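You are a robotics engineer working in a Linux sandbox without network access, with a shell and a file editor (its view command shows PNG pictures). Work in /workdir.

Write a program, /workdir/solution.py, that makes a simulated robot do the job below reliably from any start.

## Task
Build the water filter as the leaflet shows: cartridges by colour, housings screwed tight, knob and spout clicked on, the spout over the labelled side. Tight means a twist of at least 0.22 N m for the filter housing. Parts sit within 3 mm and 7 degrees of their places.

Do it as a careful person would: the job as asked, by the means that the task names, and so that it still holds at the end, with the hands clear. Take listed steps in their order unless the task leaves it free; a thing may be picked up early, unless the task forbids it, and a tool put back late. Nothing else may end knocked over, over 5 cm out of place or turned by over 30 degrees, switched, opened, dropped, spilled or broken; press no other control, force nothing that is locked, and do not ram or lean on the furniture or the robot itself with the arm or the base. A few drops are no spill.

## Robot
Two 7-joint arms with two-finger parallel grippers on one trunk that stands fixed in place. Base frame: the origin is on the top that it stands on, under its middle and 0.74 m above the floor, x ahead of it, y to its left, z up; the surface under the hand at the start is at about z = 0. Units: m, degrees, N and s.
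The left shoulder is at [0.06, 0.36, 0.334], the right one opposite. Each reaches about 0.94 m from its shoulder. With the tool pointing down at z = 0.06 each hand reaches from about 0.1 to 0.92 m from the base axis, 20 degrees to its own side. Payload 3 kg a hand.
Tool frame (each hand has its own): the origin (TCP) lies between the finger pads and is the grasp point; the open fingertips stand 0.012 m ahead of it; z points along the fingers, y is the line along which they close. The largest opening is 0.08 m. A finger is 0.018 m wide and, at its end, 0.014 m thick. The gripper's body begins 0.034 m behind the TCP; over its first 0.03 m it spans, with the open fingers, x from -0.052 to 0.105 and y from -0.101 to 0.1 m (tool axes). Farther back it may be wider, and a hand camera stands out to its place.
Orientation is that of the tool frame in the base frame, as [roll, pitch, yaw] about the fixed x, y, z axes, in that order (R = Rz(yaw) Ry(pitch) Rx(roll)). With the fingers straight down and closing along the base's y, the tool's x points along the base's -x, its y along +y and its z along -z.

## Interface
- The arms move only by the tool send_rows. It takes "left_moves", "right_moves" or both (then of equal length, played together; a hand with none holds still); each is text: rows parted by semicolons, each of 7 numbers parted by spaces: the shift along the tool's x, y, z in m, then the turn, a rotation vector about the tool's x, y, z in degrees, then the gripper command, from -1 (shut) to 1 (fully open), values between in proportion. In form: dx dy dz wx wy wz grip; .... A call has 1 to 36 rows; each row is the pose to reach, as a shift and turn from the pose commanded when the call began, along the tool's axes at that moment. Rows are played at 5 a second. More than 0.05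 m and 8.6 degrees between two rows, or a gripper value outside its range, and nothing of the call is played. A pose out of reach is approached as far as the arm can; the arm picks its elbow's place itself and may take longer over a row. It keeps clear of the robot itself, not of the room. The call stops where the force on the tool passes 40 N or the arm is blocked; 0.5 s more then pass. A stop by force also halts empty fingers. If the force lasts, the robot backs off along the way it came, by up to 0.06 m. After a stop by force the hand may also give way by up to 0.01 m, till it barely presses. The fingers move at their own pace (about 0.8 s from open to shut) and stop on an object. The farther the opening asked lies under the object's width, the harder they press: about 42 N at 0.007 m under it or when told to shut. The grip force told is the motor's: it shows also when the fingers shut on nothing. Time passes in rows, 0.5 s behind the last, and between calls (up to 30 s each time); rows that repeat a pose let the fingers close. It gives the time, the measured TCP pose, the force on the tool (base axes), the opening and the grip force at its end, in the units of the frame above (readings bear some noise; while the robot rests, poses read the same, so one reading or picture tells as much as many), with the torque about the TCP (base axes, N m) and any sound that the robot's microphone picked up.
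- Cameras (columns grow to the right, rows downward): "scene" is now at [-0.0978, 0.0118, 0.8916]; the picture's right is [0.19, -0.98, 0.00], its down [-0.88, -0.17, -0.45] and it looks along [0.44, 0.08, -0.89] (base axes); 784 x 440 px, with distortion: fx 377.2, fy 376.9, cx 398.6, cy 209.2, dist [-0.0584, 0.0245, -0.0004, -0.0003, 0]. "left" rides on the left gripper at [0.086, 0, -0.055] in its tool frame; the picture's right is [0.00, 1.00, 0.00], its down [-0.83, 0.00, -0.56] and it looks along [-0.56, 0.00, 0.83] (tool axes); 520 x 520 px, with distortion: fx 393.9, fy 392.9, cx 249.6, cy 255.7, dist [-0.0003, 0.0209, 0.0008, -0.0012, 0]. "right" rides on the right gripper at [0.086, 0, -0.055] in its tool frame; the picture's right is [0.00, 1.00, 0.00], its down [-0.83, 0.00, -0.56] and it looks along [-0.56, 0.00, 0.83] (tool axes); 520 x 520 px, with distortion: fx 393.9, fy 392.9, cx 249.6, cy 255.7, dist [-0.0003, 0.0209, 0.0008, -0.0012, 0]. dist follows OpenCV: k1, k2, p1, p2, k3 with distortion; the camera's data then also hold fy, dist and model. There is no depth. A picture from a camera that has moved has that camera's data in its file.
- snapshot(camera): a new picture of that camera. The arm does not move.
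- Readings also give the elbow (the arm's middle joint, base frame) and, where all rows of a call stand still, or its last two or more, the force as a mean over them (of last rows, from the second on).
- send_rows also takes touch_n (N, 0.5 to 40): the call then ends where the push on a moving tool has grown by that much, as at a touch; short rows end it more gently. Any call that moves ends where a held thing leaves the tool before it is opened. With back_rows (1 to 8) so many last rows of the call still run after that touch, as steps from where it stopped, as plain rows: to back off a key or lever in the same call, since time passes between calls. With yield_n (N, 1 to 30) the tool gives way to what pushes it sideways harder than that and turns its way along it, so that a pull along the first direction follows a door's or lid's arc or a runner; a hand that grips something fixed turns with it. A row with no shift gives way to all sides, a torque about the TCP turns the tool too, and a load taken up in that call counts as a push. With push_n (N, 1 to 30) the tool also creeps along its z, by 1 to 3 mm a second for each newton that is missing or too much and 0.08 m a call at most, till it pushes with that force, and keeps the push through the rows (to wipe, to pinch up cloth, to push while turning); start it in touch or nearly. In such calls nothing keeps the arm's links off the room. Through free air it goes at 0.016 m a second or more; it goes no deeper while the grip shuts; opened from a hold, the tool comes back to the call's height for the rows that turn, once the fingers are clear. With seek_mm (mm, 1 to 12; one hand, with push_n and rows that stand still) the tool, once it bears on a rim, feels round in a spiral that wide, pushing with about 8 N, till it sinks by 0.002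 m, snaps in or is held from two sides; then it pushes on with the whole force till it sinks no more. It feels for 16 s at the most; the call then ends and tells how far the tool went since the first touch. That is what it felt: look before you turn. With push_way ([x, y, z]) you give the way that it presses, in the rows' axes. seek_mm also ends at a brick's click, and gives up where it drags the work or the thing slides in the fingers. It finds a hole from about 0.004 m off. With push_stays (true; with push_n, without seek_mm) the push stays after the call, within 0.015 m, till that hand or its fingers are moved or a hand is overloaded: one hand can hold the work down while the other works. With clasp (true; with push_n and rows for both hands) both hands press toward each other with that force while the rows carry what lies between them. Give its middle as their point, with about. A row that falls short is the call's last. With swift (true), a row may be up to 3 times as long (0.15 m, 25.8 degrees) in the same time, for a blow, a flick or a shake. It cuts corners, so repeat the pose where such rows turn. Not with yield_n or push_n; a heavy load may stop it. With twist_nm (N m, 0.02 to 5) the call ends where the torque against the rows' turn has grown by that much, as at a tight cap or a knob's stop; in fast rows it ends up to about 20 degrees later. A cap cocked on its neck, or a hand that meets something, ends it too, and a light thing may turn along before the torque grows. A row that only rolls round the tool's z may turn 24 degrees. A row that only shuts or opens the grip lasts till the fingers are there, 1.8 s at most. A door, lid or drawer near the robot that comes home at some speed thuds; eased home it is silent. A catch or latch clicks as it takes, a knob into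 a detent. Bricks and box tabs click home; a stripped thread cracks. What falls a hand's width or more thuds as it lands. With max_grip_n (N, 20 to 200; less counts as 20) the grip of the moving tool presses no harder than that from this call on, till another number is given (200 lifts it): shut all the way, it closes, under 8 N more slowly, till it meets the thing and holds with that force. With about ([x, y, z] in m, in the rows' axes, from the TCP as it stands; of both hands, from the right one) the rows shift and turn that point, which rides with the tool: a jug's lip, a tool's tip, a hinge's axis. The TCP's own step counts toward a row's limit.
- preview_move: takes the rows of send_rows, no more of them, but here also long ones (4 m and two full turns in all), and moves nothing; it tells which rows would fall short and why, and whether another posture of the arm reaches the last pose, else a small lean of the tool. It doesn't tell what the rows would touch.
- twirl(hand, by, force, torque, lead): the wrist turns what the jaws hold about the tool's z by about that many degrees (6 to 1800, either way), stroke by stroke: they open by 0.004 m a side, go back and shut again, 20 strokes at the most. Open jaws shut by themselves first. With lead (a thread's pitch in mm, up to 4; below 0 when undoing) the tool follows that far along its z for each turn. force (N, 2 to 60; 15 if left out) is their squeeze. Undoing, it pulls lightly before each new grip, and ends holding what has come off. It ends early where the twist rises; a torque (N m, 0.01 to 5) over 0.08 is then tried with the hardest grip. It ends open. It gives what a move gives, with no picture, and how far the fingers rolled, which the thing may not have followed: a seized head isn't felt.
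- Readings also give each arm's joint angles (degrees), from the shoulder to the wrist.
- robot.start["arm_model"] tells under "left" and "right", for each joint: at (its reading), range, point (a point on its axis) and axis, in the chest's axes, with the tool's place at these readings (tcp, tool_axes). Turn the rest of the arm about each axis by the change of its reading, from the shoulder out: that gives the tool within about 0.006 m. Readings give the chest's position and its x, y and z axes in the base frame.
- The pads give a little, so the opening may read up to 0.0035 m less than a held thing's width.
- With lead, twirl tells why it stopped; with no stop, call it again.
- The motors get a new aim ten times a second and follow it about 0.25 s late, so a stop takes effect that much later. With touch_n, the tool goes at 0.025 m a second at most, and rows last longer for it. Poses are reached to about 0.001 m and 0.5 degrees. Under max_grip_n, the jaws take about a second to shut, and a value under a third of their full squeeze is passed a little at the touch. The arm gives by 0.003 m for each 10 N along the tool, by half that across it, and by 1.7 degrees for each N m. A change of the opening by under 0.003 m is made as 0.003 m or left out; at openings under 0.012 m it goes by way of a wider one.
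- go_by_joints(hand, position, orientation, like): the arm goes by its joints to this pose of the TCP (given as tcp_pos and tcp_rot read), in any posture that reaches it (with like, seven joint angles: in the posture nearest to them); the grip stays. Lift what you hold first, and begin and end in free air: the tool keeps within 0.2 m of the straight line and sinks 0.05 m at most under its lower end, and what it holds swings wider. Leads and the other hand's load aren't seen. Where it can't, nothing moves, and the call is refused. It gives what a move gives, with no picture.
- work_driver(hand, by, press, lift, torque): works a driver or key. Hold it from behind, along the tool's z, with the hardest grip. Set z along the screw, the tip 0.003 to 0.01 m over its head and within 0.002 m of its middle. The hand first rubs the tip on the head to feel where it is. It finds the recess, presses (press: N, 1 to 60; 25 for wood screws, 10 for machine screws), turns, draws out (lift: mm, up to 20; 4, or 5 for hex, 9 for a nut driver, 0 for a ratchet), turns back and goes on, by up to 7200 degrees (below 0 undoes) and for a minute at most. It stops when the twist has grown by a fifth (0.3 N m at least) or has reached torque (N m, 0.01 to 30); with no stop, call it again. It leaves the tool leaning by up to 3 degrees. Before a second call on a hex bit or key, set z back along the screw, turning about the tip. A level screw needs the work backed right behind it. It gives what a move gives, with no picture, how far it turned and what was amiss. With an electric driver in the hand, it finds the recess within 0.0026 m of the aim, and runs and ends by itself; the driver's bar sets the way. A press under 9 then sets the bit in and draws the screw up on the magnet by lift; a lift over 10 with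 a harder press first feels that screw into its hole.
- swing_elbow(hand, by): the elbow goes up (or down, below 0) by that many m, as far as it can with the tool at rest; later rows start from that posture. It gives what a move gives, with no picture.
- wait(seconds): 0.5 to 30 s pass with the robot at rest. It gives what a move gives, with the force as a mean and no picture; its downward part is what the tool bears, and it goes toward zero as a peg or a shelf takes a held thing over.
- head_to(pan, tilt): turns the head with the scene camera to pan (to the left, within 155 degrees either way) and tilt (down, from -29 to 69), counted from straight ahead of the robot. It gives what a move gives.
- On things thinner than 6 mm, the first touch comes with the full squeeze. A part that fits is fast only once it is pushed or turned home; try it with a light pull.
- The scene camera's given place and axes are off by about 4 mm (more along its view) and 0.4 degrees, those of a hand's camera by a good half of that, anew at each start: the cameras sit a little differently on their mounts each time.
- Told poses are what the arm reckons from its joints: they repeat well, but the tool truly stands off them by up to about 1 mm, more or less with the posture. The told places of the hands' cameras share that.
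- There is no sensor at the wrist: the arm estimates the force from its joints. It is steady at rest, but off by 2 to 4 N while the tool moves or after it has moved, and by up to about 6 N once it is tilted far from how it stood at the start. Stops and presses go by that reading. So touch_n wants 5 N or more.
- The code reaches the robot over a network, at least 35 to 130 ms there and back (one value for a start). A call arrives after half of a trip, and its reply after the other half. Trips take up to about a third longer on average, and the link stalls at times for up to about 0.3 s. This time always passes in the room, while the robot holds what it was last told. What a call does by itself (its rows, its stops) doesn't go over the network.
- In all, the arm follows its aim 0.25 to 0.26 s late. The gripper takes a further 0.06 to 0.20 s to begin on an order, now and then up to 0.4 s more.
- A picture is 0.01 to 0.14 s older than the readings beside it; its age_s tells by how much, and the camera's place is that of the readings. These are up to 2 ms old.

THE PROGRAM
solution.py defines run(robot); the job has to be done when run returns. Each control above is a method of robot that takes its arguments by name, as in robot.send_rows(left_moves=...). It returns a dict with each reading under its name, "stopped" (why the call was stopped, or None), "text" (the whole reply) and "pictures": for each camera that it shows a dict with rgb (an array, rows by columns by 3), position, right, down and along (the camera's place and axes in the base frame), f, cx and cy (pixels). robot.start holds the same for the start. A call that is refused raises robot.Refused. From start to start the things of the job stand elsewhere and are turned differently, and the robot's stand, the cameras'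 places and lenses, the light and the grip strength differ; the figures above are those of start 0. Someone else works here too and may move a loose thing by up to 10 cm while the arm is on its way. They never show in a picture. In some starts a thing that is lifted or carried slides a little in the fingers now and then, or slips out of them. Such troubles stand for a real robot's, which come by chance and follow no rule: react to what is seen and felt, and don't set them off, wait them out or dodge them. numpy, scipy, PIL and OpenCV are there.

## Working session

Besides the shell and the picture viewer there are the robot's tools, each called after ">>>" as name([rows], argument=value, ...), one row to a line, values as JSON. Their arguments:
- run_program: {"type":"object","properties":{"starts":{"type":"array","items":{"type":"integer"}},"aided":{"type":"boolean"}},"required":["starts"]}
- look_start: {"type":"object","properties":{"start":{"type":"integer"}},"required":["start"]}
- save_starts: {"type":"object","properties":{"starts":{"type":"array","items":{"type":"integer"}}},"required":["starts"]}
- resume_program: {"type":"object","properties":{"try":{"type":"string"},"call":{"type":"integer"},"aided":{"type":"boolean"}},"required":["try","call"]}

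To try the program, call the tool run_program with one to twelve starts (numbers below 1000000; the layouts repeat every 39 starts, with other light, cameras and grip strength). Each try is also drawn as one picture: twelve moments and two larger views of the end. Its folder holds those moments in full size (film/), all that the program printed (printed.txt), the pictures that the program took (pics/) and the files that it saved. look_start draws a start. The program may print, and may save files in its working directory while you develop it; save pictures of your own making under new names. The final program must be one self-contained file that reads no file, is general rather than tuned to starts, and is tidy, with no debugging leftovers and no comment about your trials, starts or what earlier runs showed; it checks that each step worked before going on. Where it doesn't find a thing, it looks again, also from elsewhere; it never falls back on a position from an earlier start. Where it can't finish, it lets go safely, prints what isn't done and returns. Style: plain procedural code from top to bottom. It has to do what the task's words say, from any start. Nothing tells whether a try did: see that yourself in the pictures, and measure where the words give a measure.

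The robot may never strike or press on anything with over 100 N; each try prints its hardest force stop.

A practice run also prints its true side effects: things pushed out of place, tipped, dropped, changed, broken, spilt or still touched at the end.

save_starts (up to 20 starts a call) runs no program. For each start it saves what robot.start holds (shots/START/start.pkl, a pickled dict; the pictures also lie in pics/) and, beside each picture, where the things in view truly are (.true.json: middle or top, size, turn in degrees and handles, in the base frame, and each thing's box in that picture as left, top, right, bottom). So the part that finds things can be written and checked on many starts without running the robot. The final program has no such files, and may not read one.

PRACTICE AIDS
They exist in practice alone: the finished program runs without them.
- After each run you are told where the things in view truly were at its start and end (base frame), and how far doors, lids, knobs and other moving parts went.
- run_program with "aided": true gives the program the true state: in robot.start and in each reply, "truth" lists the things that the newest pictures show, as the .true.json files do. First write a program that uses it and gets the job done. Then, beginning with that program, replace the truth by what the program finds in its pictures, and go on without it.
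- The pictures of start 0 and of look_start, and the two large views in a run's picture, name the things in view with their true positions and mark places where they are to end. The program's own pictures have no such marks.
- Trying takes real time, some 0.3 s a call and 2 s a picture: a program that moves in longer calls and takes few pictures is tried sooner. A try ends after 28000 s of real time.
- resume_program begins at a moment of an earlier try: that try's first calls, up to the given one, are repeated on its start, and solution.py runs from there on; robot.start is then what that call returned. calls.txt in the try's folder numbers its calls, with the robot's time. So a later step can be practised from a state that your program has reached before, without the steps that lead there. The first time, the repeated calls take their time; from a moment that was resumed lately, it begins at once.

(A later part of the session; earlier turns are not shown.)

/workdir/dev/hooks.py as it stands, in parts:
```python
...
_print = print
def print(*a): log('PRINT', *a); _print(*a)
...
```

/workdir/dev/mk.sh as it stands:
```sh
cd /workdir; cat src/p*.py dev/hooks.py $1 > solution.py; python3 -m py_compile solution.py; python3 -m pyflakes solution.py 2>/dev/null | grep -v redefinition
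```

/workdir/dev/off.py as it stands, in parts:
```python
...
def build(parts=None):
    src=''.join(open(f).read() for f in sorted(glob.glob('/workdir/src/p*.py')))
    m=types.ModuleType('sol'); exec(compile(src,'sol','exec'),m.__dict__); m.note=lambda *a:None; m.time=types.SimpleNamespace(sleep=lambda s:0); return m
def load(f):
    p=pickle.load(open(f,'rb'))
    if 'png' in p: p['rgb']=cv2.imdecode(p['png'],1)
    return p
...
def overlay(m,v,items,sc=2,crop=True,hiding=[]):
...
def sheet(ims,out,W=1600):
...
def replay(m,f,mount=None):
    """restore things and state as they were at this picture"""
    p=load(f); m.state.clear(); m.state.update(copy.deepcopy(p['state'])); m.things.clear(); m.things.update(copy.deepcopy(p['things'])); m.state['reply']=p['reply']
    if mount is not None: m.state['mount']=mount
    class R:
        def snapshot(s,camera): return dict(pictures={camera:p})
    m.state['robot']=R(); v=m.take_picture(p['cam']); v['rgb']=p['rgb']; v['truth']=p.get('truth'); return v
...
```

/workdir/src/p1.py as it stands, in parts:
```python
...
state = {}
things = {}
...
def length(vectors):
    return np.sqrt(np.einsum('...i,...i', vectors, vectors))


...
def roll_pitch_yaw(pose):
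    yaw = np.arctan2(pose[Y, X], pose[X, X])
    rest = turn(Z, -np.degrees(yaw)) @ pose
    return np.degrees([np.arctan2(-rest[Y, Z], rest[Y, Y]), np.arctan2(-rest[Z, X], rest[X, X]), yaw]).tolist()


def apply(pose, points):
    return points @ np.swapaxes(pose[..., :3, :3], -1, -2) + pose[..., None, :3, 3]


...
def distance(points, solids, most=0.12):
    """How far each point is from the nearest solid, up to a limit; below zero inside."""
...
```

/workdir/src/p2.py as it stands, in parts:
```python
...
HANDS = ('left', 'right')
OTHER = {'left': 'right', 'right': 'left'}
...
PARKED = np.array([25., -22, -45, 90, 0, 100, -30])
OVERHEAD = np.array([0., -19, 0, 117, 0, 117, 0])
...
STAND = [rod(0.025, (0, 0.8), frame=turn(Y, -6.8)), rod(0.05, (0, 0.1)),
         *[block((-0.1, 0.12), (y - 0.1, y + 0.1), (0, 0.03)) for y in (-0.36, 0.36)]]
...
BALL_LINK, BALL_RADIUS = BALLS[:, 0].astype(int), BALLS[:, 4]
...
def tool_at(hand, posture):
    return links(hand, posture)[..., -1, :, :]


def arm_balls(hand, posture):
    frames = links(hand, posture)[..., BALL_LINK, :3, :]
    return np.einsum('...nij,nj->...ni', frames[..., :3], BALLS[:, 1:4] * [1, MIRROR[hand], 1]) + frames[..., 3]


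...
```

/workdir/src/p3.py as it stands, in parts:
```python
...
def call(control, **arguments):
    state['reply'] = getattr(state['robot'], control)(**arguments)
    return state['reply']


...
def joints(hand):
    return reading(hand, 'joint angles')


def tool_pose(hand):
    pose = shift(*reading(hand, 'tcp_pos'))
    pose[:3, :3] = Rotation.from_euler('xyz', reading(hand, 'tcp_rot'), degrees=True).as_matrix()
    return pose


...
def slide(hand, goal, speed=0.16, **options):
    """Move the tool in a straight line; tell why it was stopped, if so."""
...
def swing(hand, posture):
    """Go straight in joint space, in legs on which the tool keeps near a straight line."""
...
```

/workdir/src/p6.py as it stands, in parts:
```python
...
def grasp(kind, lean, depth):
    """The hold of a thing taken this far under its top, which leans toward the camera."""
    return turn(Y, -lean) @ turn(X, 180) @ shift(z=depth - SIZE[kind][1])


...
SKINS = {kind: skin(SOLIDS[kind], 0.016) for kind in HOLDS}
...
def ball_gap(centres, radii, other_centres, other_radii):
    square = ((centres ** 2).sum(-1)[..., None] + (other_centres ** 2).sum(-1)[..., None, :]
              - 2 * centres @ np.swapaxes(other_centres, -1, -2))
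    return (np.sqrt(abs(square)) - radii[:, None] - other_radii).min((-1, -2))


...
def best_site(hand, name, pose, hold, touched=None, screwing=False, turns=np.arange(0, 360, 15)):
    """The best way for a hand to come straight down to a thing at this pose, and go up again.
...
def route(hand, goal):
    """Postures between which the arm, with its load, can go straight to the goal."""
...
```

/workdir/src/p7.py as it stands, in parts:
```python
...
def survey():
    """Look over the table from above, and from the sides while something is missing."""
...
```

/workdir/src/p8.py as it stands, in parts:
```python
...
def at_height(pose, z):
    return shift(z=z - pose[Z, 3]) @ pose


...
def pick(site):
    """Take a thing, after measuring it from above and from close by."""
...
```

View /workdir/dev/o.png

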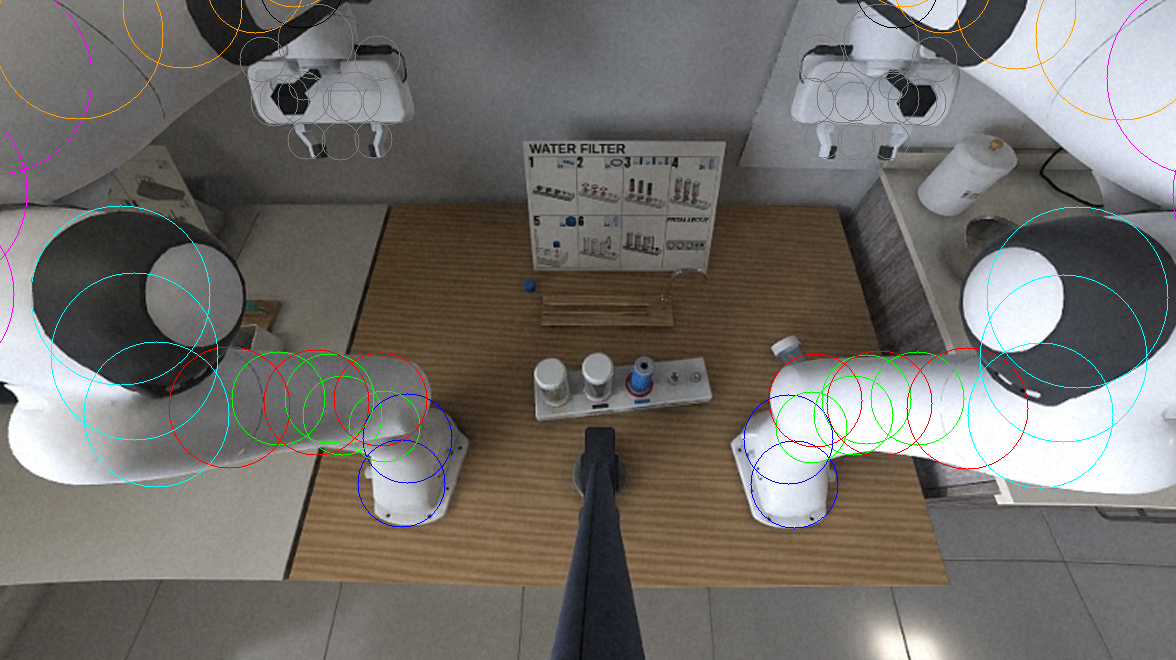

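```bash
cd /workdir && ls runs/022_start47 | grep -v pkl; sed 's/  */ /g' runs/022_start47/log.txt | grep -E "twist" | cut -c1-110 | head -42; cat > dev/v4.py <<'E'
import sys; sys.path.insert(0,'/workdir/dev')
from off import *
for run in ('022_start47','022_start49'):
  for f in sorted(glob.glob(f'/workdir/runs/{run}/c*.pkl')):
    p=pickle.load(open(f,'rb'))
    hs=[(t['name'][-12:],t['centre'],t['yaw']) for t in p['truth'] or [] if ('housing' in t['name'] and t['centre'][2]>0.1 and t['centre'][2]<0.12) or 'filter base' in t['name']]
    if len(hs)>1: print(f[-9:],hs)
print([t for t in p['truth'] if 'housing' in t['name']][0])
E
python3 dev/v4.py | awk 'NR%4==0' | cut -c1-260 | tail -22; python3 dev/v4.py | tail -1
```

```text
calls.txt
film
film.png
log.txt
pics
printed.txt
solution.py
248 t408 twist 300 sum 300 None z 0.1675 F [-1.5, 0.8, 0.3] M [0.23, -0.2, 0.22] gap 0.0551 23.0 [ 79. -10. -4
249 t409 twist 0 sum 300 open z 0.1675 F [-1.1, 0.6, 0.4] M [0.07, -0.18, 0.18] gap 0.0713 0.1 [ 79. -10. -4. 
253 t417 twist 300 sum 601 None z 0.1649 F [5.3, 2.2, -0.1] M [0.0, 0.11, -0.06] gap 0.0557 22.8 [ 80. -9. -6.
254 t419 twist 0 sum 601 open z 0.1649 F [0.9, 0.6, -0.3] M [0.02, 0.07, 0.12] gap 0.0708 0.1 [ 80. -9. -6. 15
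258 t428 twist 300 sum 901 None z 0.1628 F [0.6, 1.1, -0.5] M [0.04, 0.25, 0.11] gap 0.0551 22.0 [ 76. -9. -1.
259 t429 twist 0 sum 901 open z 0.1628 F [1.1, 1.1, -0.9] M [0.02, 0.07, 0.13] gap 0.0713 0.0 [ 76. -9. -1. 15
263 t436 twist 135 sum 1035 None z 0.1618 F [-0.6, 4.6, 0.2] M [-0.06, 0.2, -0.01] gap 0.0551 22.1 [ 58. -9. 1
264 t443 twist 52 sum 1088 stopped in r z 0.1613 F [-1.7, 0.6, -1.2] M [0.04, -0.17, -0.22] gap 0.0551 22.2 [ 
265 t444 twist 0 sum 1088 rest z 0.1613 F [-1.4, 0.0, -1.0] M [0.08, -0.06, -0.36] gap 0.0551 21.8 [ 66. -9. 9
267 t446 twist 0 sum 1088 rest z 0.1613 F [0.0, 0.6, -1.1] M [0.12, 0.12, 0.22] gap 0.0551 22.3 [ 66. -9. 9. 1
269 t448 twist 0 sum 1090 rest z 0.1613 F [1.7, 0.0, -1.0] M [0.29, -0.1, 0.32] gap 0.0548 20.8 [ 66. -9. 8. 1
270 t450 twist 0 sum 1090 open z 0.1613 F [-1.5, 1.1, -1.3] M [0.08, -0.19, 0.04] gap 0.0708 0.0 [ 66. -9. 8. 
327 t541 twist 315 sum 315 None z 0.1674 F [2.9, -2.8, -1.4] M [-0.01, 0.2, 0.08] gap 0.0551 22.5 [ 86. -18. -
328 t543 twist 0 sum 315 open z 0.1676 F [-0.7, 1.0, -1.3] M [-0.05, -0.17, 0.04] gap 0.0711 0.1 [ 86. -18. -2
332 t552 twist 315 sum 630 None z 0.1644 F [1.4, -0.5, 0.4] M [0.08, 0.22, 0.19] gap 0.0551 22.1 [ 86. -18. -2
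333 t554 twist 0 sum 630 open z 0.1643 F [1.6, -0.2, 0.3] M [0.11, 0.18, 0.23] gap 0.0713 0.0 [ 86. -18. -26. 
337 t564 twist 315 sum 945 None z 0.1616 F [0.6, 0.7, -1.3] M [-0.02, -0.12, 0.24] gap 0.0551 22.2 [ 84. -17. 
338 t565 twist 0 sum 945 open z 0.1621 F [0.9, -0.1, -0.3] M [-0.08, 0.11, 0.15] gap 0.0713 0.0 [ 84. -17. -24
342 t573 twist 90 sum 1036 None z 0.1611 F [-5.9, -1.0, -1.0] M [0.11, -0.04, 0.02] gap 0.0551 22.4 [ 50. -16.
343 t580 twist 51 sum 1086 stopped in r z 0.1607 F [0.4, 1.5, -1.0] M [0.17, -0.51, -0.11] gap 0.0551 22.1 [ 5
344 t581 twist 0 sum 1086 rest z 0.1607 F [0.2, 1.1, -1.0] M [0.17, -0.41, 0.02] gap 0.0551 22.1 [ 57. -16. 7.
346 t583 twist 0 sum 1087 rest z 0.1607 F [-1.0, 2.1, 0.6] M [-0.06, 0.4, 0.01] gap 0.0551 22.2 [ 57. -16. 7. 
348 t585 twist 0 sum 1089 rest z 0.1607 F [-0.3, 3.2, 0.7] M [-0.07, 0.35, 0.18] gap 0.0548 21.1 [ 57. -16. 7.
349 t586 twist 0 sum 1089 open z 0.1607 F [-0.6, 0.9, -1.2] M [0.1, 0.0, 0.09] gap 0.0708 0.0 [ 57. -16. 7. 16
406 t676 twist 300 sum 300 None z 0.1675 F [-0.5, 4.9, 1.3] M [-0.05, 0.34, 0.08] gap 0.0554 22.5 [ 73. 10. -6
407 t677 twist 0 sum 300 open z 0.1681 F [0.3, 1.3, 1.5] M [0.02, 0.37, 0.01] gap 0.0713 0.0 [ 72. 10. -6. 133
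411 t686 twist 301 sum 601 None z 0.1652 F [-2.8, -0.4, 1.1] M [0.08, 0.09, 0.04] gap 0.0557 22.3 [ 72. 10. -6
412 t687 twist 0 sum 601 open z 0.1651 F [-0.2, 0.0, 0.1] M [0.04, 0.23, 0.01] gap 0.0708 0.2 [ 72. 11. -6. 13
416 t696 twist 300 sum 901 None z 0.1624 F [-3.4, 0.6, 0.1] M [-0.06, 0.12, 0.01] gap 0.0551 22.4 [ 76. 11. -1
417 t697 twist 0 sum 901 open z 0.1623 F [-0.4, 1.1, 0.0] M [0.02, 0.08, -0.01] gap 0.0711 0.1 [ 76. 11. -10. 
421 t704 twist 134 sum 1035 None z 0.1614 F [-3.0, -1.6, 2.2] M [0.06, 0.28, 0.13] gap 0.0554 23.0 [ 57. 11. 9
422 t710 twist 53 sum 1089 stopped in r z 0.1610 F [-0.3, 1.8, 1.7] M [-0.02, -0.09, -0.52] gap 0.0551 21.8 [ 
423 t712 twist 0 sum 1089 rest z 0.1610 F [0.6, 2.3, 1.8] M [0.01, 0.13, -0.21] gap 0.0551 21.6 [ 61. 11. 5. 1
425 t714 twist 0 sum 1089 rest z 0.1610 F [0.8, 2.2, 2.3] M [0.05, 0.29, 0.48] gap 0.0551 22.0 [ 61. 11. 5. 13
427 t716 twist 0 sum 1091 rest z 0.1610 F [-0.1, 0.4, 2.2] M [-0.07, 0.12, 0.33] gap 0.0548 20.7 [ 62. 11. 4. 
428 t717 twist 0 sum 1091 open z 0.1609 F [0.2, 1.1, 2.0] M [-0.01, 0.2, 0.01] gap 0.0708 0.1 [ 62. 11. 4. 133
c0279.pkl [('filter base', [0.25, 0.091, 0.032], 50.0), ('lter housing', [0.163, -0.011, 0.107], -146.0)]
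c0294.pkl [('filter base', [0.25, 0.091, 0.032], 50.0), ('lter housing', [0.163, -0.011, 0.107], -146.0)]
c0311.pkl [('filter base', [0.25, 0.091, 0.032], 50.0), ('lter housing', [0.163, -0.011, 0.107], -146.0)]
c0355.pkl [('filter base', [0.249, 0.091, 0.032], 50.0), ('lter housing', [0.161, -0.012, 0.107], -146.0), ('lter housing', [0.217, 0.053, 0.107], -107.0)]
c0371.pkl [('filter base', [0.249, 0.091, 0.032], 50.0), ('lter housing', [0.161, -0.012, 0.107], -146.0), ('lter housing', [0.217, 0.053, 0.107], -107.0)]
c0386.pkl [('filter base', [0.249, 0.091, 0.032], 50.0), ('lter housing', [0.161, -0.012, 0.107], -146.0), ('lter housing', [0.217, 0.053, 0.107], -107.0)]
c0399.pkl [('filter base', [0.249, 0.091, 0.032], 50.0), ('lter housing', [0.272, 0.117, 0.116], -117.0), ('lter housing', [0.161, -0.012, 0.107], -146.0), ('lter housing', [0.217, 0.053, 0.107], -107.0)]
c0447.pkl [('filter base', [0.249, 0.091, 0.032], 50.0), ('lter housing', [0.272, 0.117, 0.107], -124.0), ('lter housing', [0.162, -0.012, 0.107], -146.0), ('lter housing', [0.217, 0.053, 0.107], -107.0)]
c0463.pkl [('filter base', [0.249, 0.091, 0.032], 50.0), ('lter housing', [0.272, 0.117, 0.107], -124.0), ('lter housing', [0.162, -0.012, 0.107], -146.0), ('lter housing', [0.217, 0.053, 0.107], -107.0)]
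c0483.pkl [('filter base', [0.249, 0.091, 0.032], 50.0), ('lter housing', [0.272, 0.117, 0.107], -124.0), ('lter housing', [0.162, -0.012, 0.107], -146.0), ('lter housing', [0.217, 0.053, 0.107], -107.0)]
c0288.pkl [('filter base', [0.321, -0.083, 0.032], -91.0), ('lter housing', [0.323, 0.052, 0.107], 127.0)]
c0304.pkl [('filter base', [0.321, -0.083, 0.032], -91.0), ('lter housing', [0.323, 0.052, 0.107], 127.0)]
c0320.pkl [('filter base', [0.321, -0.083, 0.032], -91.0), ('lter housing', [0.323, 0.052, 0.107], 127.0)]
c0332.pkl [('filter base', [0.32, -0.083, 0.032], -91.0), ('lter housing', [0.323, 0.052, 0.107], 127.0), ('lter housing', [0.321, -0.033, 0.116], -62.0)]
c0379.pkl [('filter base', [0.32, -0.083, 0.032], -91.0), ('lter housing', [0.322, 0.052, 0.107], 127.0), ('lter housing', [0.321, -0.033, 0.107], -72.0)]
c0389.pkl [('filter base', [0.32, -0.083, 0.032], -91.0), ('lter housing', [0.322, 0.052, 0.107], 127.0), ('lter housing', [0.321, -0.033, 0.107], -72.0)]
c0404.pkl [('filter base', [0.32, -0.083, 0.032], -91.0), ('lter housing', [0.322, 0.052, 0.107], 127.0), ('lter housing', [0.321, -0.033, 0.107], -72.0)]
c0420.pkl [('filter base', [0.32, -0.083, 0.032], -91.0), ('lter housing', [0.322, 0.052, 0.107], 127.0), ('lter housing', [0.321, -0.033, 0.107], -72.0)]
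c0464.pkl [('filter base', [0.32, -0.083, 0.032], -91.0), ('lter housing', [0.322, 0.052, 0.107], 127.0), ('lter housing', [0.321, -0.033, 0.107], -72.0), ('lter housing', [0.32, -0.118, 0.107], -75.0)]
c0479.pkl [('filter base', [0.32, -0.083, 0.032], -91.0), ('lter housing', [0.322, 0.052, 0.107], 127.0), ('lter housing', [0.321, -0.033, 0.107], -72.0), ('lter housing', [0.32, -0.118, 0.107], -75.0)]
c0503.pkl [('filter base', [0.32, -0.083, 0.032], -91.0), ('lter housing', [0.322, 0.052, 0.107], 127.0), ('lter housing', [0.321, -0.033, 0.107], -72.0), ('lter housing', [0.32, -0.118, 0.107], -75.0)]
{'name': 'filter housing', 'centre': [0.322, 0.052, 0.107], 'size': [0.057, 0.057, 0.13], 'yaw': 127.0, 'tilt': 0, 'foot_top_z': [0.042, 0.172]}
{'name': 'filter housing', 'centre': [0.322, 0.052, 0.107], 'size': [0.057, 0.057, 0.13], 'yaw': 127.0, 'tilt': 0, 'foot_top_z': [0.042, 0.172]}
```

```bash
cd /workdir && for s in 47 49; do sed 's/  */ /g' runs/022_start$s/log.txt | grep -E "knob|spout|fit board" | tail -22 | cut -c1-170; done; cat > dev/v1.py <<'E'
import sys; sys.path.insert(0,'/workdir/dev')
from off import *
m=build(); ims=[]
for run in ('022_start47','022_start49'):
    fs=sorted(glob.glob(f'/workdir/runs/{run}/c*.pkl'))[-6:-2]
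    for f in fs:
        v=replay(m,f); print(f); ims.append(overlay(m,v,[('spout',m.things['spout']['pose'])],sc=.75,crop=False))
sheet(ims,'/workdir/dev/o.png',1560)
E
python3 dev/v1.py
```

```text
32 t76 fit knob | 0.61 err[0.3 -0.4 0.0] yaw 0.0/-6.0 tilt 0.0/0
32 t76 fit board | 0.66 ?
32 t76 fit spout | 0.63 err[-1.5 0.2 -1.8] yaw -92.2/-2.0 tilt 3.0/3
430 t722 SITE left knob cost 0.82 lean 0 [0.4333 0.3336 0. ] [ 4. -22. -0. 158. -0. 44. -26.] 0.0 0.0
434 t728 fit knob | 0.55 err[-0.8 -0.8 0.0] yaw 0.0/-6.0 tilt 0.0/0
437 t732 fit knob | 0.75 err[-1.3 -0.5 0.0] yaw 0.0/-6.0 tilt 0.0/0
441 t738 grip left knob z 0.0166 F [-0.3, 1.1, -2.4] M [-0.06, -0.02, -0.04] gap 0.027 38.1
442 t741 SITE left knob cost 0.30 lean 0 [0.3481 0.2066 0.045 ] [ 30. -32. -2. 166. -1. 46. -56.] 0.0 0.0
444 t743 hold knob 0.83 0.82 err[-0.5 0.3 -0.9] yaw 94.6/-61.0 tilt 0.3/0 change [-0.2 -0.4 0.2 -0.1 0.2 0. ]
447 t747 hold knob 0.80 0.80 err[-0.7 0.6 -0.1] yaw 94.8/-61.0 tilt 0.3/0 change [-0.2 -0.1 -0.3 0.1 0. -0. ]
449 t748 over knob true offset [0.8 -1.1 32.0] tilt 0 yaw -61.0
457 t762 fitted knob true offset [0.8 -1.1 0.0] tilt 0 yaw -60.0
458 t764 SITE left spout cost 0.61 lean 0 [ 0.4809 -0.0286 0.0125] [ 45. 6. -1. 108. -2. 69. -47.] 0.0 0.0
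460 t766 fit board | 0.72 err[-0.8 0.3 -16.0] yaw -92.2/-92.0 tilt 0.0/0
460 t766 fit spout | 0.51 err[0.4 -0.4 -1.8] yaw -90.1/-2.0 tilt 3.0/3
463 t770 fit spout | 0.41 err[-0.8 -0.1 -1.8] yaw -91.5/-2.0 tilt 3.0/3
467 t776 grip left spout z 0.1500 F [0.3, 1.2, -1.4] M [0.07, 0.0, 0.02] gap 0.0093 37.8
470 t782 SITE left spout cost 0.37 lean 0 [0.3167 0.1693 0.042 ] [ 39. -43. -2. 154. -2. 69. -2.] 0.0 0.0
472 t784 hold spout 0.46 0.61 err[3.8 -4.7 -14.1] yaw -40.2/50.0 tilt 2.2/0 change [-8.2 -0.6 10.9 0.1 2. 0.1]
475 t788 hold spout 0.55 0.53 err[4.4 -4.8 -12.4] yaw -40.7/50.0 tilt 0.5/2 change [-0.2 -0.4 -2. 0.1 0.5 0.4]
477 t790 over spout true offset [-4.0 3.1 46.5] tilt 3 yaw 50.0
483 t800 fitted spout true offset [1.0 -0.9 -0.5] tilt 0 yaw 50.0
32 t79 fit knob | 0.73 err[-1.3 -0.8 0.0] yaw 0.0/-81.0 tilt 0.0/0
32 t79 fit board | 0.64 ?
32 t79 fit spout | 0.56 err[-2.1 -0.4 -1.8] yaw -89.9/0.0 tilt 3.0/3
461 t753 SITE left knob cost 1.10 lean 0 [0.3697 0.1292 0. ] [ 36. -19. 0. 156. 0. 44. -38.] 0.0 0.0
464 t758 fit knob | 0.70 err[-0.0 -0.7 0.0] yaw 0.0/-81.0 tilt 0.0/0
467 t762 fit knob | 0.82 err[-0.2 -0.5 0.0] yaw 0.0/-81.0 tilt 0.0/0
471 t768 grip left knob z 0.0173 F [-1.3, -0.5, -1.2] M [-0.02, -0.15, -0.01] gap 0.0269 36.2
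472 t771 SITE left knob cost 0.38 lean 0 [ 0.3175 -0.2346 0.045 ] [ 68. 23. -1. 102. 1. 55. -70.] 0.0 0.0
474 t774 hold knob 0.78 0.78 err[-0.2 -0.9 -0.9] yaw 44.1/-143.0 tilt 0.2/0 change [ 0.1 0.4 1.1 -0. -0.1 -0. ]
477 t778 hold knob 0.78 0.78 err[-0.4 -0.5 -0.6] yaw 44.2/-143.0 tilt 0.0/0 change [ 0.3 0. -0.3 0. 0.1 -0. ]
479 t779 over knob true offset [-0.6 -0.0 33.0] tilt 0 yaw -143.0
488 t795 fitted knob true offset [0.4 -0.0 0.0] tilt 0 yaw -143.0
489 t797 SITE left spout cost 0.67 lean 0 [ 0.4678 -0.1901 0.0125] [ 54. 28. 1. 76. -2. 79. -35.] 0.0 0.0
491 t798 fit board | 0.86 err[-0.6 0.2 -16.0] yaw -90.1/-90.0 tilt 0.0/0
491 t798 fit spout | 0.43 err[0.4 -0.1 -1.8] yaw -88.0/0.0 tilt 3.0/3
494 t802 fit spout | 0.43 err[0.8 -0.0 -1.8] yaw -88.4/0.0 tilt 3.0/3
498 t808 grip left spout z 0.1507 F [0.7, -1.0, 0.7] M [0.06, 0.0, 0.05] gap 0.0095 35.9
501 t814 SITE left spout cost 0.36 lean 0 [ 0.3177 -0.1889 0.042 ] [ 59. 9. 6. 104. -1. 67. -115.] 0.0 0.0
503 t816 hold spout 0.58 0.57 err[-1.2 -1.1 -5.3] yaw 179.3/-92.0 tilt 1.1/0 change [ 0.3 0.6 3.8 0.1 -0.7 -0.1]
506 t820 hold spout 0.48 0.57 err[-6.0 -2.1 -12.4] yaw 179.0/-92.0 tilt 3.8/1 change [-9.8 0.6 6. 0.4 3.6 -0.1]
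508 t822 over spout true offset [6.8 1.4 38.5] tilt 3 yaw -92.0
514 t832 fitted spout true offset [-0.2 1.4 -0.5] tilt 0 yaw -92.0
/workdir/runs/022_start47/c0460.pkl
/workdir/runs/022_start47/c0463.pkl
/workdir/runs/022_start47/c0472.pkl
/workdir/runs/022_start47/c0475.pkl
/workdir/runs/022_start49/c0491.pkl
/workdir/runs/022_start49/c0494.pkl
/workdir/runs/022_start49/c0503.pkl
/workdir/runs/022_start49/c0506.pkl
```

View /workdir/dev/o.png

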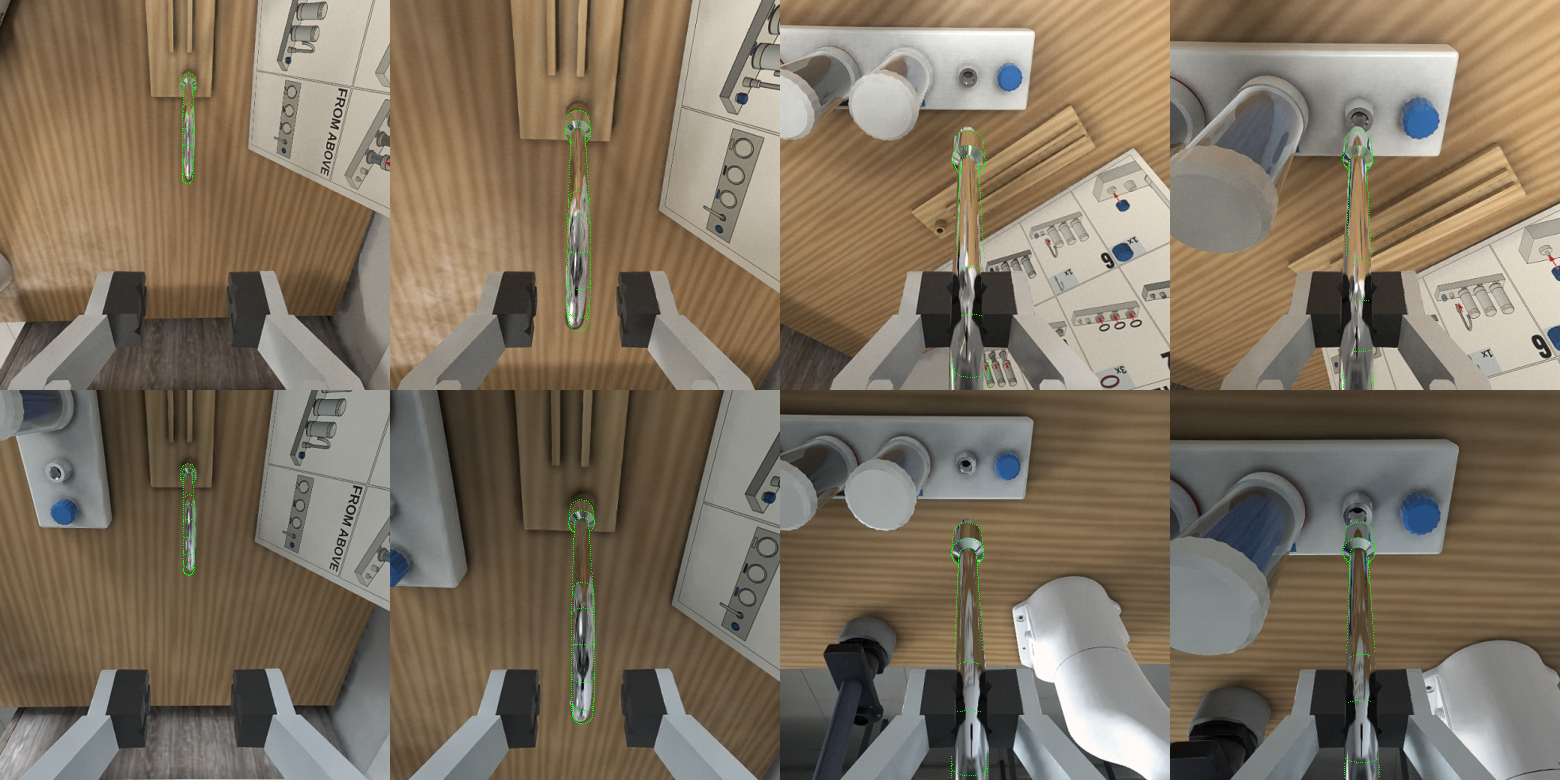

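```bash
cd /workdir && ls runs/022_start51/c03[45]*; ls runs/022_start48/c01[67]*; cat > dev/v2.py <<'E'
import sys; sys.path.insert(0,'/workdir/dev')
from off import *
m=build()
p=pickle.load(open(sorted(glob.glob('/workdir/shots/*/start.pkl'))[0],'rb'))
print([j['range'] for j in p['arm_model']['left']['joints']] if 'joints' in p['arm_model']['left'] else p['arm_model']['left'])
def rep(hand,a,b,o):
    for q in np.linspace(a,b,11):
        B=m.arm_balls(hand,q); O=m.arm_balls(m.OTHER[hand],o)
        d=m.length(B[:,None]-O)-m.BALL_RADIUS[:,None]-m.BALL_RADIUS
        s=m.length(B[:,None]-B)-m.BALL_RADIUS[:,None]-m.BALL_RADIUS; s[(m.BALL_LINK[:,None]<5)|(m.BALL_LINK>2)]=1
        i,j=np.unravel_index(s.argmin(),s.shape)
        w=m.length(B[:,None]-B)-m.BALL_RADIUS[:,None]-m.BALL_RADIUS; w[(m.BALL_LINK[:,None]<7)|(m.BALL_LINK>5)]=1
        print(q.round(),m.tool_at(hand,q)[:3,3].round(3),'other %.3f self %.3f (%d,%d) wrist %.3f stand %.3f'%(d.min(),s.min(),m.BALL_LINK[i],m.BALL_LINK[j],w.min(),(m.distance(B,m.STAND[:2],1)-m.BALL_RADIUS).min()))
v=replay(m,sorted(glob.glob('/workdir/runs/022_start48/c*.pkl'))[-1]); L,R=m.joints('left'),m.joints('right'); print(L,R)
rep('left',L,m.OVERHEAD,np.array([47,45,40,64,-28,80,-22.]))
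v=replay(m,sorted(glob.glob('/workdir/runs/022_start51/c*.pkl'))[-1]); L,R=m.joints('left'),m.joints('right'); print(L,R)
rep('right',np.array([-111,12,90,154,154,-29,-152.]),np.array([-33,-13,13,162,113,80,29.]),L)
E
python3 dev/v2.py; tail -5 runs/022_start51/calls.txt;  tail -5 runs/022_start48/calls.txt
```

```text
runs/022_start51/c0347.pkl
runs/022_start51/c0350.pkl
runs/022_start48/c0160.pkl
runs/022_start48/c0165.pkl
runs/022_start48/c0168.pkl
{'at': [-2.45, -8.15, 0.1, 135.39, -0.01, 52.78, -2.35], 'range': [[-164.0, 164.0], [-99.0, 99.0], [-164.0, 164.0], [6.0, 174.0], [-164.0, 164.0], [-33.0, 179.0], [-209.0, 119.0]], 'point': [[0.06, 0.36, 0.0], [0.06, 0.36, 0.0], [0.0152, 0.3581, 0.3128], [0.0968, 0.3614, 0.3245], [0.4522, 0.376, 0.1578], [0.4522, 0.376, 0.1578], [0.54, 0.3796, 0.0508]], 'axis': [[0.0, 0.0, -1.0], [-0.0427, 0.9991, 0.0], [0.1416, 0.0061, -0.9899], [-0.0409, 0.9992, 0.0003], [-0.7954, -0.0327, 0.6052], [-0.0408, 0.9992, 0.0004], [0.0004, -0.0003, 1.0]], 'slides': [False, False, False, False, False, False, False], 'tcp': [0.54, 0.3797, -0.0492], 'tool_axes': [[-1.0, 0.0002, 0.0004], [0.0002, 1.0, 0.0003], [-0.0004, 0.0003, -1.0]]}
[  3.7 -22.2 -23.7  90.3   0.   99.6 -29.8] [ 47.7  52.4  34.1  74.8 -29.8  61.9 -20. ]
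[  4. -22. -24.  90.   0. 100. -30.] [0.445 0.544 0.678] other 0.083 self 0.227 (5,2) wrist 0.025 stand 0.218
[  3. -22. -21.  93.   0. 101. -27.] [0.448 0.521 0.654] other 0.083 self 0.224 (5,2) wrist 0.026 stand 0.218
[  3. -22. -19.  96.   0. 103. -24.] [0.448 0.499 0.631] other 0.083 self 0.221 (5,2) wrist 0.028 stand 0.218
[  3. -21. -17.  98.   0. 105. -21.] [0.447 0.478 0.608] other 0.083 self 0.218 (5,2) wrist 0.030 stand 0.219
[  2. -21. -14. 101.   0. 107. -18.] [0.443 0.458 0.585] other 0.083 self 0.215 (5,2) wrist 0.032 stand 0.219
[  2. -21. -12. 104.   0. 108. -15.] [0.437 0.438 0.564] other 0.070 self 0.212 (5,2) wrist 0.034 stand 0.219
[  1. -20.  -9. 106.   0. 110. -12.] [0.429 0.42  0.543] other 0.055 self 0.208 (5,2) wrist 0.036 stand 0.219
[  1. -20.  -7. 109.   0. 112.  -9.] [0.419 0.403 0.522] other 0.033 self 0.204 (5,2) wrist 0.037 stand 0.219
[  1. -20.  -5. 112.   0. 114.  -6.] [0.407 0.387 0.503] other 0.011 self 0.200 (5,2) wrist 0.037 stand 0.219
[  0. -19.  -2. 114.   0. 115.  -3.] [0.394 0.373 0.485] other -0.010 self 0.196 (5,2) wrist 0.037 stand 0.219
[  0. -19.   0. 117.   0. 117.   0.] [0.38  0.36  0.468] other -0.028 self 0.192 (5,2) wrist 0.037 stand 0.219
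[ 23.2 -21.5 -44.   90.1   0.8  99.9 -30.7] [ -76.2   17.1   59.6  156.3  134.5  -20.6 -128.3]
[-111.   12.   90.  154.  154.  -29. -152.] [ 0.273 -0.482  0.135] other 0.508 self 0.066 (6,2) wrist 0.037 stand 0.230
[-103.   10.   82.  155.  150.  -18. -134.] [ 0.3   -0.494  0.114] other 0.517 self 0.065 (6,2) wrist 0.037 stand 0.230
[ -95.    7.   75.  156.  146.   -7. -116.] [ 0.331 -0.503  0.103] other 0.526 self 0.068 (6,2) wrist 0.037 stand 0.230
[-88.   4.  67. 156. 142.   4. -98.] [ 0.364 -0.507  0.1  ] other 0.534 self 0.078 (6,2) wrist 0.037 stand 0.230
[-80.   2.  59. 157. 138.  15. -80.] [ 0.398 -0.504  0.106] other 0.526 self 0.094 (6,2) wrist 0.031 stand 0.230
[-72.  -0.  52. 158. 134.  26. -62.] [ 0.431 -0.493  0.121] other 0.517 self 0.107 (5,2) wrist 0.022 stand 0.230
[-64.  -3.  44. 159. 129.  36. -43.] [ 0.461 -0.474  0.144] other 0.508 self 0.105 (5,2) wrist 0.021 stand 0.230
[-56.  -6.  36. 160. 125.  47. -25.] [ 0.485 -0.447  0.174] other 0.499 self 0.103 (5,2) wrist 0.027 stand 0.230
[-49.  -8.  28. 160. 121.  58.  -7.] [ 0.5   -0.414  0.21 ] other 0.491 self 0.101 (5,2) wrist 0.037 stand 0.230
[-41. -10.  21. 161. 117.  69.  11.] [ 0.505 -0.377  0.251] other 0.483 self 0.099 (5,2) wrist 0.037 stand 0.230
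[-33. -13.  13. 162. 113.  80.  29.] [ 0.498 -0.339  0.296] other 0.477 self 0.097 (5,2) wrist 0.037 stand 0.230
352 577.5 s send_rows
353 578.4 s send_rows
354 580.1 s send_rows
355 581.9 s send_rows
356 584.7 s go_by_joints
170 265.1 s send_rows
171 265.8 s send_rows
172 267.5 s send_rows
173 270.2 s send_rows
174 270.9 s go_by_joints
```

```bash
cd /workdir && cat > dev/x1.py <<'E'

def _run(robot):
    things.clear()
    state.update(robot=robot, reply=robot.start, grip=dict.fromkeys(HANDS, 1.0), load=None, wood={}, mount={},
                 ceiling=dict.fromkeys(HANDS, 0), random=np.random.default_rng(0), table=(1, -1, 1), whim=0)
    for hand in HANDS: slide(hand, at_height(tool_pose(hand), 0.43))
    swing('left', PARKED); swing('right', OVERHEAD)
    A = np.array([-111,12,90,154,154,-29,-152.]); B = np.array([-33,-13,13,162,113,80,29.])
    swing('right', B); swing('right', A); _print('at', joints('right'))
    T = tool_pose('right')
    slide('right', at_height(T, 0.085)); _print('down', joints('right'))
    slide('right', T); _print('up', joints('right'))
    S = joints('right')
    for f in (1, .75, .5, .25, .1):
        q = S + (B - S) * f; t = tool_at('right', q)
        path = tool_at('right', np.linspace(S, q, 9))[:, :3, 3]
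        _print(f, 'sink', min(path[0, 2], path[-1, 2]) - path[:, 2].min(), 'low', path[:, 2].min())
        try:
            call('go_by_joints', hand='right', position=t[:3, 3].tolist(), orientation=roll_pitch_yaw(t), like=q.tolist()); _print('ok', joints('right'), state['reply']['time']); break
        except robot.Refused as e: _print('refused', e)
E
sh dev/mk.sh dev/x1.py
```

```text
(no output)
```

>>> run_program(starts=[51])

```text
start 51: the program ran to its end; ended at 23 s after 9 calls; force stops 0; side effects: none; picture: runs/023_start51/film.png
truly, at the start (base frame, m): filter base middle [0.285, -0.037, 0.032], turned -90.0 degrees; sealing ring middle [0.411, 0.068, 0.023], turned -88.0 degrees; sediment cartridge middle [0.22, 0.259, 0.056], turned -175.0 degrees; sealing ring middle [0.414, -0.019, 0.023], turned -88.0 degrees; carbon cartridge middle [0.378, 0.304, 0.056], turned 134.0 degrees; sealing ring middle [0.417, -0.106, 0.023], turned -88.0 degrees; mineral cartridge middle [0.169, 0.184, 0.056], turned 100.0 degrees; filter housing middle [0.352, -0.338, 0.028], turned 177.0 degrees; filter housing middle [0.293, -0.487, 0.028], turned 154.0 degrees; filter housing middle [0.569, -0.336, 0.028], turned 60.0 degrees; valve knob middle [0.329, 0.214, 0.01], turned -84.0 degrees; filter spout middle [0.431, -0.203, 0.095], turned 2.0 degrees; filter leaflet middle [0.625, 0.079, 0.133], turned -81.0 degrees; ribbed parts board middle [0.415, -0.042, 0.016], turned -88.0 degrees
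truly, at the end (base frame, m): filter base middle [0.285, -0.037, 0.032], turned -90.0 degrees; sealing ring middle [0.411, 0.068, 0.023], turned -88.0 degrees; sediment cartridge middle [0.22, 0.259, 0.056], turned -175.0 degrees; sealing ring middle [0.414, -0.019, 0.023], turned -88.0 degrees; carbon cartridge middle [0.378, 0.304, 0.056], turned 134.0 degrees; sealing ring middle [0.417, -0.106, 0.023], turned -88.0 degrees; mineral cartridge middle [0.169, 0.184, 0.056], turned 100.0 degrees; filter housing middle [0.352, -0.338, 0.028], turned 177.0 degrees; filter housing middle [0.293, -0.487, 0.028], turned 154.0 degrees; filter housing middle [0.569, -0.336, 0.028], turned 60.0 degrees; valve knob middle [0.329, 0.214, 0.01], turned -84.0 degrees; filter spout middle [0.431, -0.203, 0.095], turned 2.0 degrees; ribbed parts board middle [0.415, -0.042, 0.016], turned -88.0 degrees
at [-111.    12.4   90.2  154.1  153.3  -29.2 -151.2]
down [ -80.5   16.5   62.9  156.3  137.1  -22.  -131.8]
up [-111.2   11.6   90.2  154.2  154.3  -28.8 -152.2]
1 sink 0.03389679587100103 low 0.10038556858424932
ok [-33.6 -13.1  13.6 162.1 113.   80.2  28.9] 22.9
calls 9 time 22.9 cpu 1
```

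```bash
cd /workdir && cat > dev/x1.py <<'E'

def _run(robot):
    things.clear()
    state.update(robot=robot, reply=robot.start, grip=dict.fromkeys(HANDS, 1.0), load=None, wood={}, mount={},
                 ceiling=dict.fromkeys(HANDS, 0), random=np.random.default_rng(0), table=(1, -1, 1), whim=0)
    for hand in HANDS: slide(hand, at_height(tool_pose(hand), 0.43))
    call('head_to', pan=0, tilt=63)
    survey()
    name = min(['housing 1', 'housing 2', 'housing 3'], key=lambda n: things[n]['pose'][1, 3])
    A = np.array([-111,12,90,154,154,-29,-152.]); B = np.array([-33,-13,13,162,113,80,29.])
    hold = grasp('housing', 90, 0.05)
    site = best_site('right', name, things[name]['pose'], hold, None); _print(site['cost'], site.get('above'))
    site['above'] = A
    pick(site); S = joints('right'); _print('up', S, tool_pose('right')[:3, 3])
    _print('route', route('right', B))
    for goal in (route('right', B)[0], B, OVERHEAD):
      for f in (1, .5, .25, .1, .03):
        S = joints('right')
        q = S + (goal - S) * f; t = tool_at('right', q)
        path = tool_at('right', np.linspace(S, q, 9))[:, :3, 3]
        _print(f, q.round(), 'sink', min(path[0, 2], path[-1, 2]) - path[:, 2].min(), 'low', path[:, 2].min())
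        if path[:, 2].min() < 0.095: continue
        try:
            call('go_by_joints', hand='right', position=t[:3, 3].tolist(), orientation=roll_pitch_yaw(t), like=q.tolist()); _print('ok', joints('right'), state['reply']['time']); break
        except robot.Refused as e: _print('refused', e)
E
sh dev/mk.sh dev/x1.py
```

```text
(no output)
```

>>> run_program(starts=[51], aided=true)

```text
start 51: the program ran to its end; ended at 53 s after 26 calls; force stops 0; side effects: wf housing1 is still touched; picture: runs/024_start51/film.png
truly, at the start (base frame, m): filter base middle [0.285, -0.037, 0.032], turned -90.0 degrees; sealing ring middle [0.411, 0.068, 0.023], turned -88.0 degrees; sediment cartridge middle [0.22, 0.259, 0.056], turned -175.0 degrees; sealing ring middle [0.414, -0.019, 0.023], turned -88.0 degrees; carbon cartridge middle [0.378, 0.304, 0.056], turned 134.0 degrees; sealing ring middle [0.417, -0.106, 0.023], turned -88.0 degrees; mineral cartridge middle [0.169, 0.184, 0.056], turned 100.0 degrees; filter housing middle [0.352, -0.338, 0.028], turned 177.0 degrees; filter housing middle [0.293, -0.487, 0.028], turned 154.0 degrees; filter housing middle [0.569, -0.336, 0.028], turned 60.0 degrees; valve knob middle [0.329, 0.214, 0.01], turned -84.0 degrees; filter spout middle [0.431, -0.203, 0.095], turned 2.0 degrees; filter leaflet middle [0.625, 0.079, 0.133], turned -81.0 degrees; ribbed parts board middle [0.415, -0.042, 0.016], turned -88.0 degrees
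truly, at the end (base frame, m): filter base middle [0.285, -0.037, 0.032], turned -90.0 degrees; sealing ring middle [0.411, 0.068, 0.023], turned -88.0 degrees; sediment cartridge middle [0.22, 0.259, 0.056], turned -175.0 degrees; sealing ring middle [0.414, -0.019, 0.023], turned -88.0 degrees; carbon cartridge middle [0.378, 0.304, 0.056], turned 134.0 degrees; sealing ring middle [0.417, -0.106, 0.023], turned -88.0 degrees; mineral cartridge middle [0.169, 0.184, 0.056], turned 100.0 degrees; filter housing middle [0.352, -0.338, 0.028], turned 177.0 degrees; filter housing middle [0.543, -0.489, 0.182], turned -160.0 degrees; filter housing middle [0.569, -0.336, 0.028], turned 60.0 degrees; valve knob middle [0.329, 0.214, 0.01], turned -84.0 degrees; filter spout middle [0.431, -0.203, 0.095], turned 2.0 degrees; milk pan middle [0.44, -0.81, 0.189], turned -170.0 degrees; rice canister middle [0.69, -0.79, 0.208], turned -90.0 degrees
1.6006249027746031 [-109.7713   10.1826   87.21    152.8315  158.2129  -28.4081 -158.0523]
up [-111.3   16.5   93.2  155.1  145.6  -30.4 -142.3] [ 0.2768 -0.4803  0.1343]
route [array([-33., -13.,  13., 162., 113.,  80.,  29.])]
1 [-33. -13.  13. 162. 113.  80.  29.] sink 0.04167880080140224 low 0.09279778726460819
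0.5 [-72.   2.  53. 159. 129.  25. -57.] sink 0.017178662724586125 low 0.09110098836039032
0.25 [-92.   9.  73. 157. 137.  -3. -99.] sink 0.0 low 0.09279778726460819
0.1 [-103.   14.   85.  156.  142.  -19. -125.] sink 0.0 low 0.11143923858633248
ok [-103.2   13.6   85.1  155.9  142.   -19.3 -124.7] 49.8
1 [-33. -13.  13. 162. 113.  80.  29.] sink 0.02015414906823859 low 0.09078256927548964
0.5 [-68.   0.  49. 159. 128.  30. -48.] sink 0.02015414906823859 low 0.09078256927548964
0.25 [-86.   7.  67. 157. 135.   6. -86.] sink 2.9274851787775003e-05 low 0.09075329442370186
0.1 [ -96.   11.   78.  157.  139.   -9. -109.] sink 0.0 low 0.09738478046308041
ok [ -95.8   11.    76.2  155.8  143.    -9.3 -114.3] 50.9
1 [  0. -19.   0. 117.   0. 117.   0.] sink 0.0 low 0.09742635507566794
refused it found no way there; nothing moved
0.5 [-48.  -4.  38. 136.  72.  54. -57.] sink 0.0 low 0.09742635507566794
refused it found no way there; nothing moved
0.25 [-72.   4.  57. 146. 107.  22. -86.] sink 0.0 low 0.09742635507566794
ok [-68.8   3.2  54.1 146.1 107.1  22.4 -85.2] 53.1
calls 26 time 53.1 cpu 22
```

```bash
cd /workdir && cat > dev/v2.py <<'E'
import sys; sys.path.insert(0,'/workdir/dev')
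from off import *
m=build()
hold=m.grasp('housing',90,0.05)
def rep(tag,a,b):
    Q=np.linspace(np.array(a,float),np.array(b,float),21); T=m.tool_at('right',Q); path=T[:,:3,3]
    stray=m.length(path-np.linspace(path[0],path[-1],21)).max()
    shape=m.apply(T@hold,m.SKINS['housing']); body=m.apply(T,m.BODY_SKIN); B=m.arm_balls('right',Q)
    def sink(z): return '%.3f/%.3f'%(min(z[0],z[-1])-z.min(),z.min())
    arm=m.BALL_LINK<6
    print(tag,'stray %.3f'%stray,'tcp',sink(path[:,2]),'load',sink(shape[...,2].min(1)),'body',sink(body[...,2].min(1)),'balls',sink((B[...,2]-m.BALL_RADIUS)[:,m.BALL_LINK>3].min(1)),
      'load-arm',m.ball_gap(B[:,arm],m.BALL_RADIUS[arm],shape,0).round(3)[::4], 'tcp-arm',m.ball_gap(B[:,arm],m.BALL_RADIUS[arm],path[:,None],0).round(3)[::4])
rep('REF',[-96,11,76,156,143,-9,-114],[-48,-4,38,136,72,54,-57])
rep('REF',[-96,11,76,156,143,-9,-114],m.OVERHEAD)
rep('ok ',[-96,11,76,156,143,-9,-114],[-72,4,57,146,107,22,-86])
rep('REF',[-111,16.5,93,155,146,-30,-142],[-72,2,53,159,129,25,-57])
rep('REF',[-111,16.5,93,155,146,-30,-142],[-33,-13,13,162,113,80,29])
rep('ok noload',[-111,12,90,154,154,-29,-152],[-33,-13,13,162,113,80,29])
rep('ok 44',[-32,-42,34,166,27,54,-97],[-16,-10,-10,159,106,79,29])
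E
python3 dev/v2.py
```

```text
REF stray 0.098 tcp 0.000/0.096 load 0.000/0.062 body 0.006/0.100 balls 0.000/0.072 load-arm [0.131 0.135 0.141 0.147 0.152 0.155] tcp-arm [0.182 0.182 0.182 0.182 0.182 0.182]
REF stray 0.247 tcp 0.000/0.096 load 0.000/0.062 body 0.005/0.100 balls 0.000/0.072 load-arm [0.131 0.141 0.152 0.156 0.149 0.142] tcp-arm [0.182 0.182 0.182 0.182 0.182 0.182]
ok  stray 0.028 tcp 0.000/0.096 load 0.000/0.062 body 0.006/0.100 balls 0.000/0.072 load-arm [0.131 0.133 0.135 0.138 0.141 0.144] tcp-arm [0.182 0.182 0.182 0.182 0.182 0.182]
REF stray 0.031 tcp 0.016/0.090 load 0.012/0.055 body 0.000/0.062 balls 0.006/0.051 load-arm [0.119 0.128 0.133 0.142 0.149 0.155] tcp-arm [0.173 0.182 0.182 0.182 0.182 0.182]
REF stray 0.130 tcp 0.043/0.091 load 0.049/0.057 body 0.103/0.065 balls 0.064/0.054 load-arm [0.119 0.133 0.15  0.154 0.143 0.138] tcp-arm [0.173 0.182 0.182 0.182 0.182 0.182]
ok noload stray 0.133 tcp 0.035/0.100 load 0.043/0.062 body 0.094/0.074 balls 0.055/0.064 load-arm [0.116 0.13  0.147 0.155 0.144 0.138] tcp-arm [0.17  0.182 0.182 0.182 0.182 0.182]
ok 44 stray 0.075 tcp 0.005/0.237 load 0.013/0.199 body 0.051/0.193 balls 0.027/0.198 load-arm [0.138 0.151 0.156 0.148 0.141 0.138] tcp-arm [0.182 0.182 0.182 0.182 0.182 0.182]
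```

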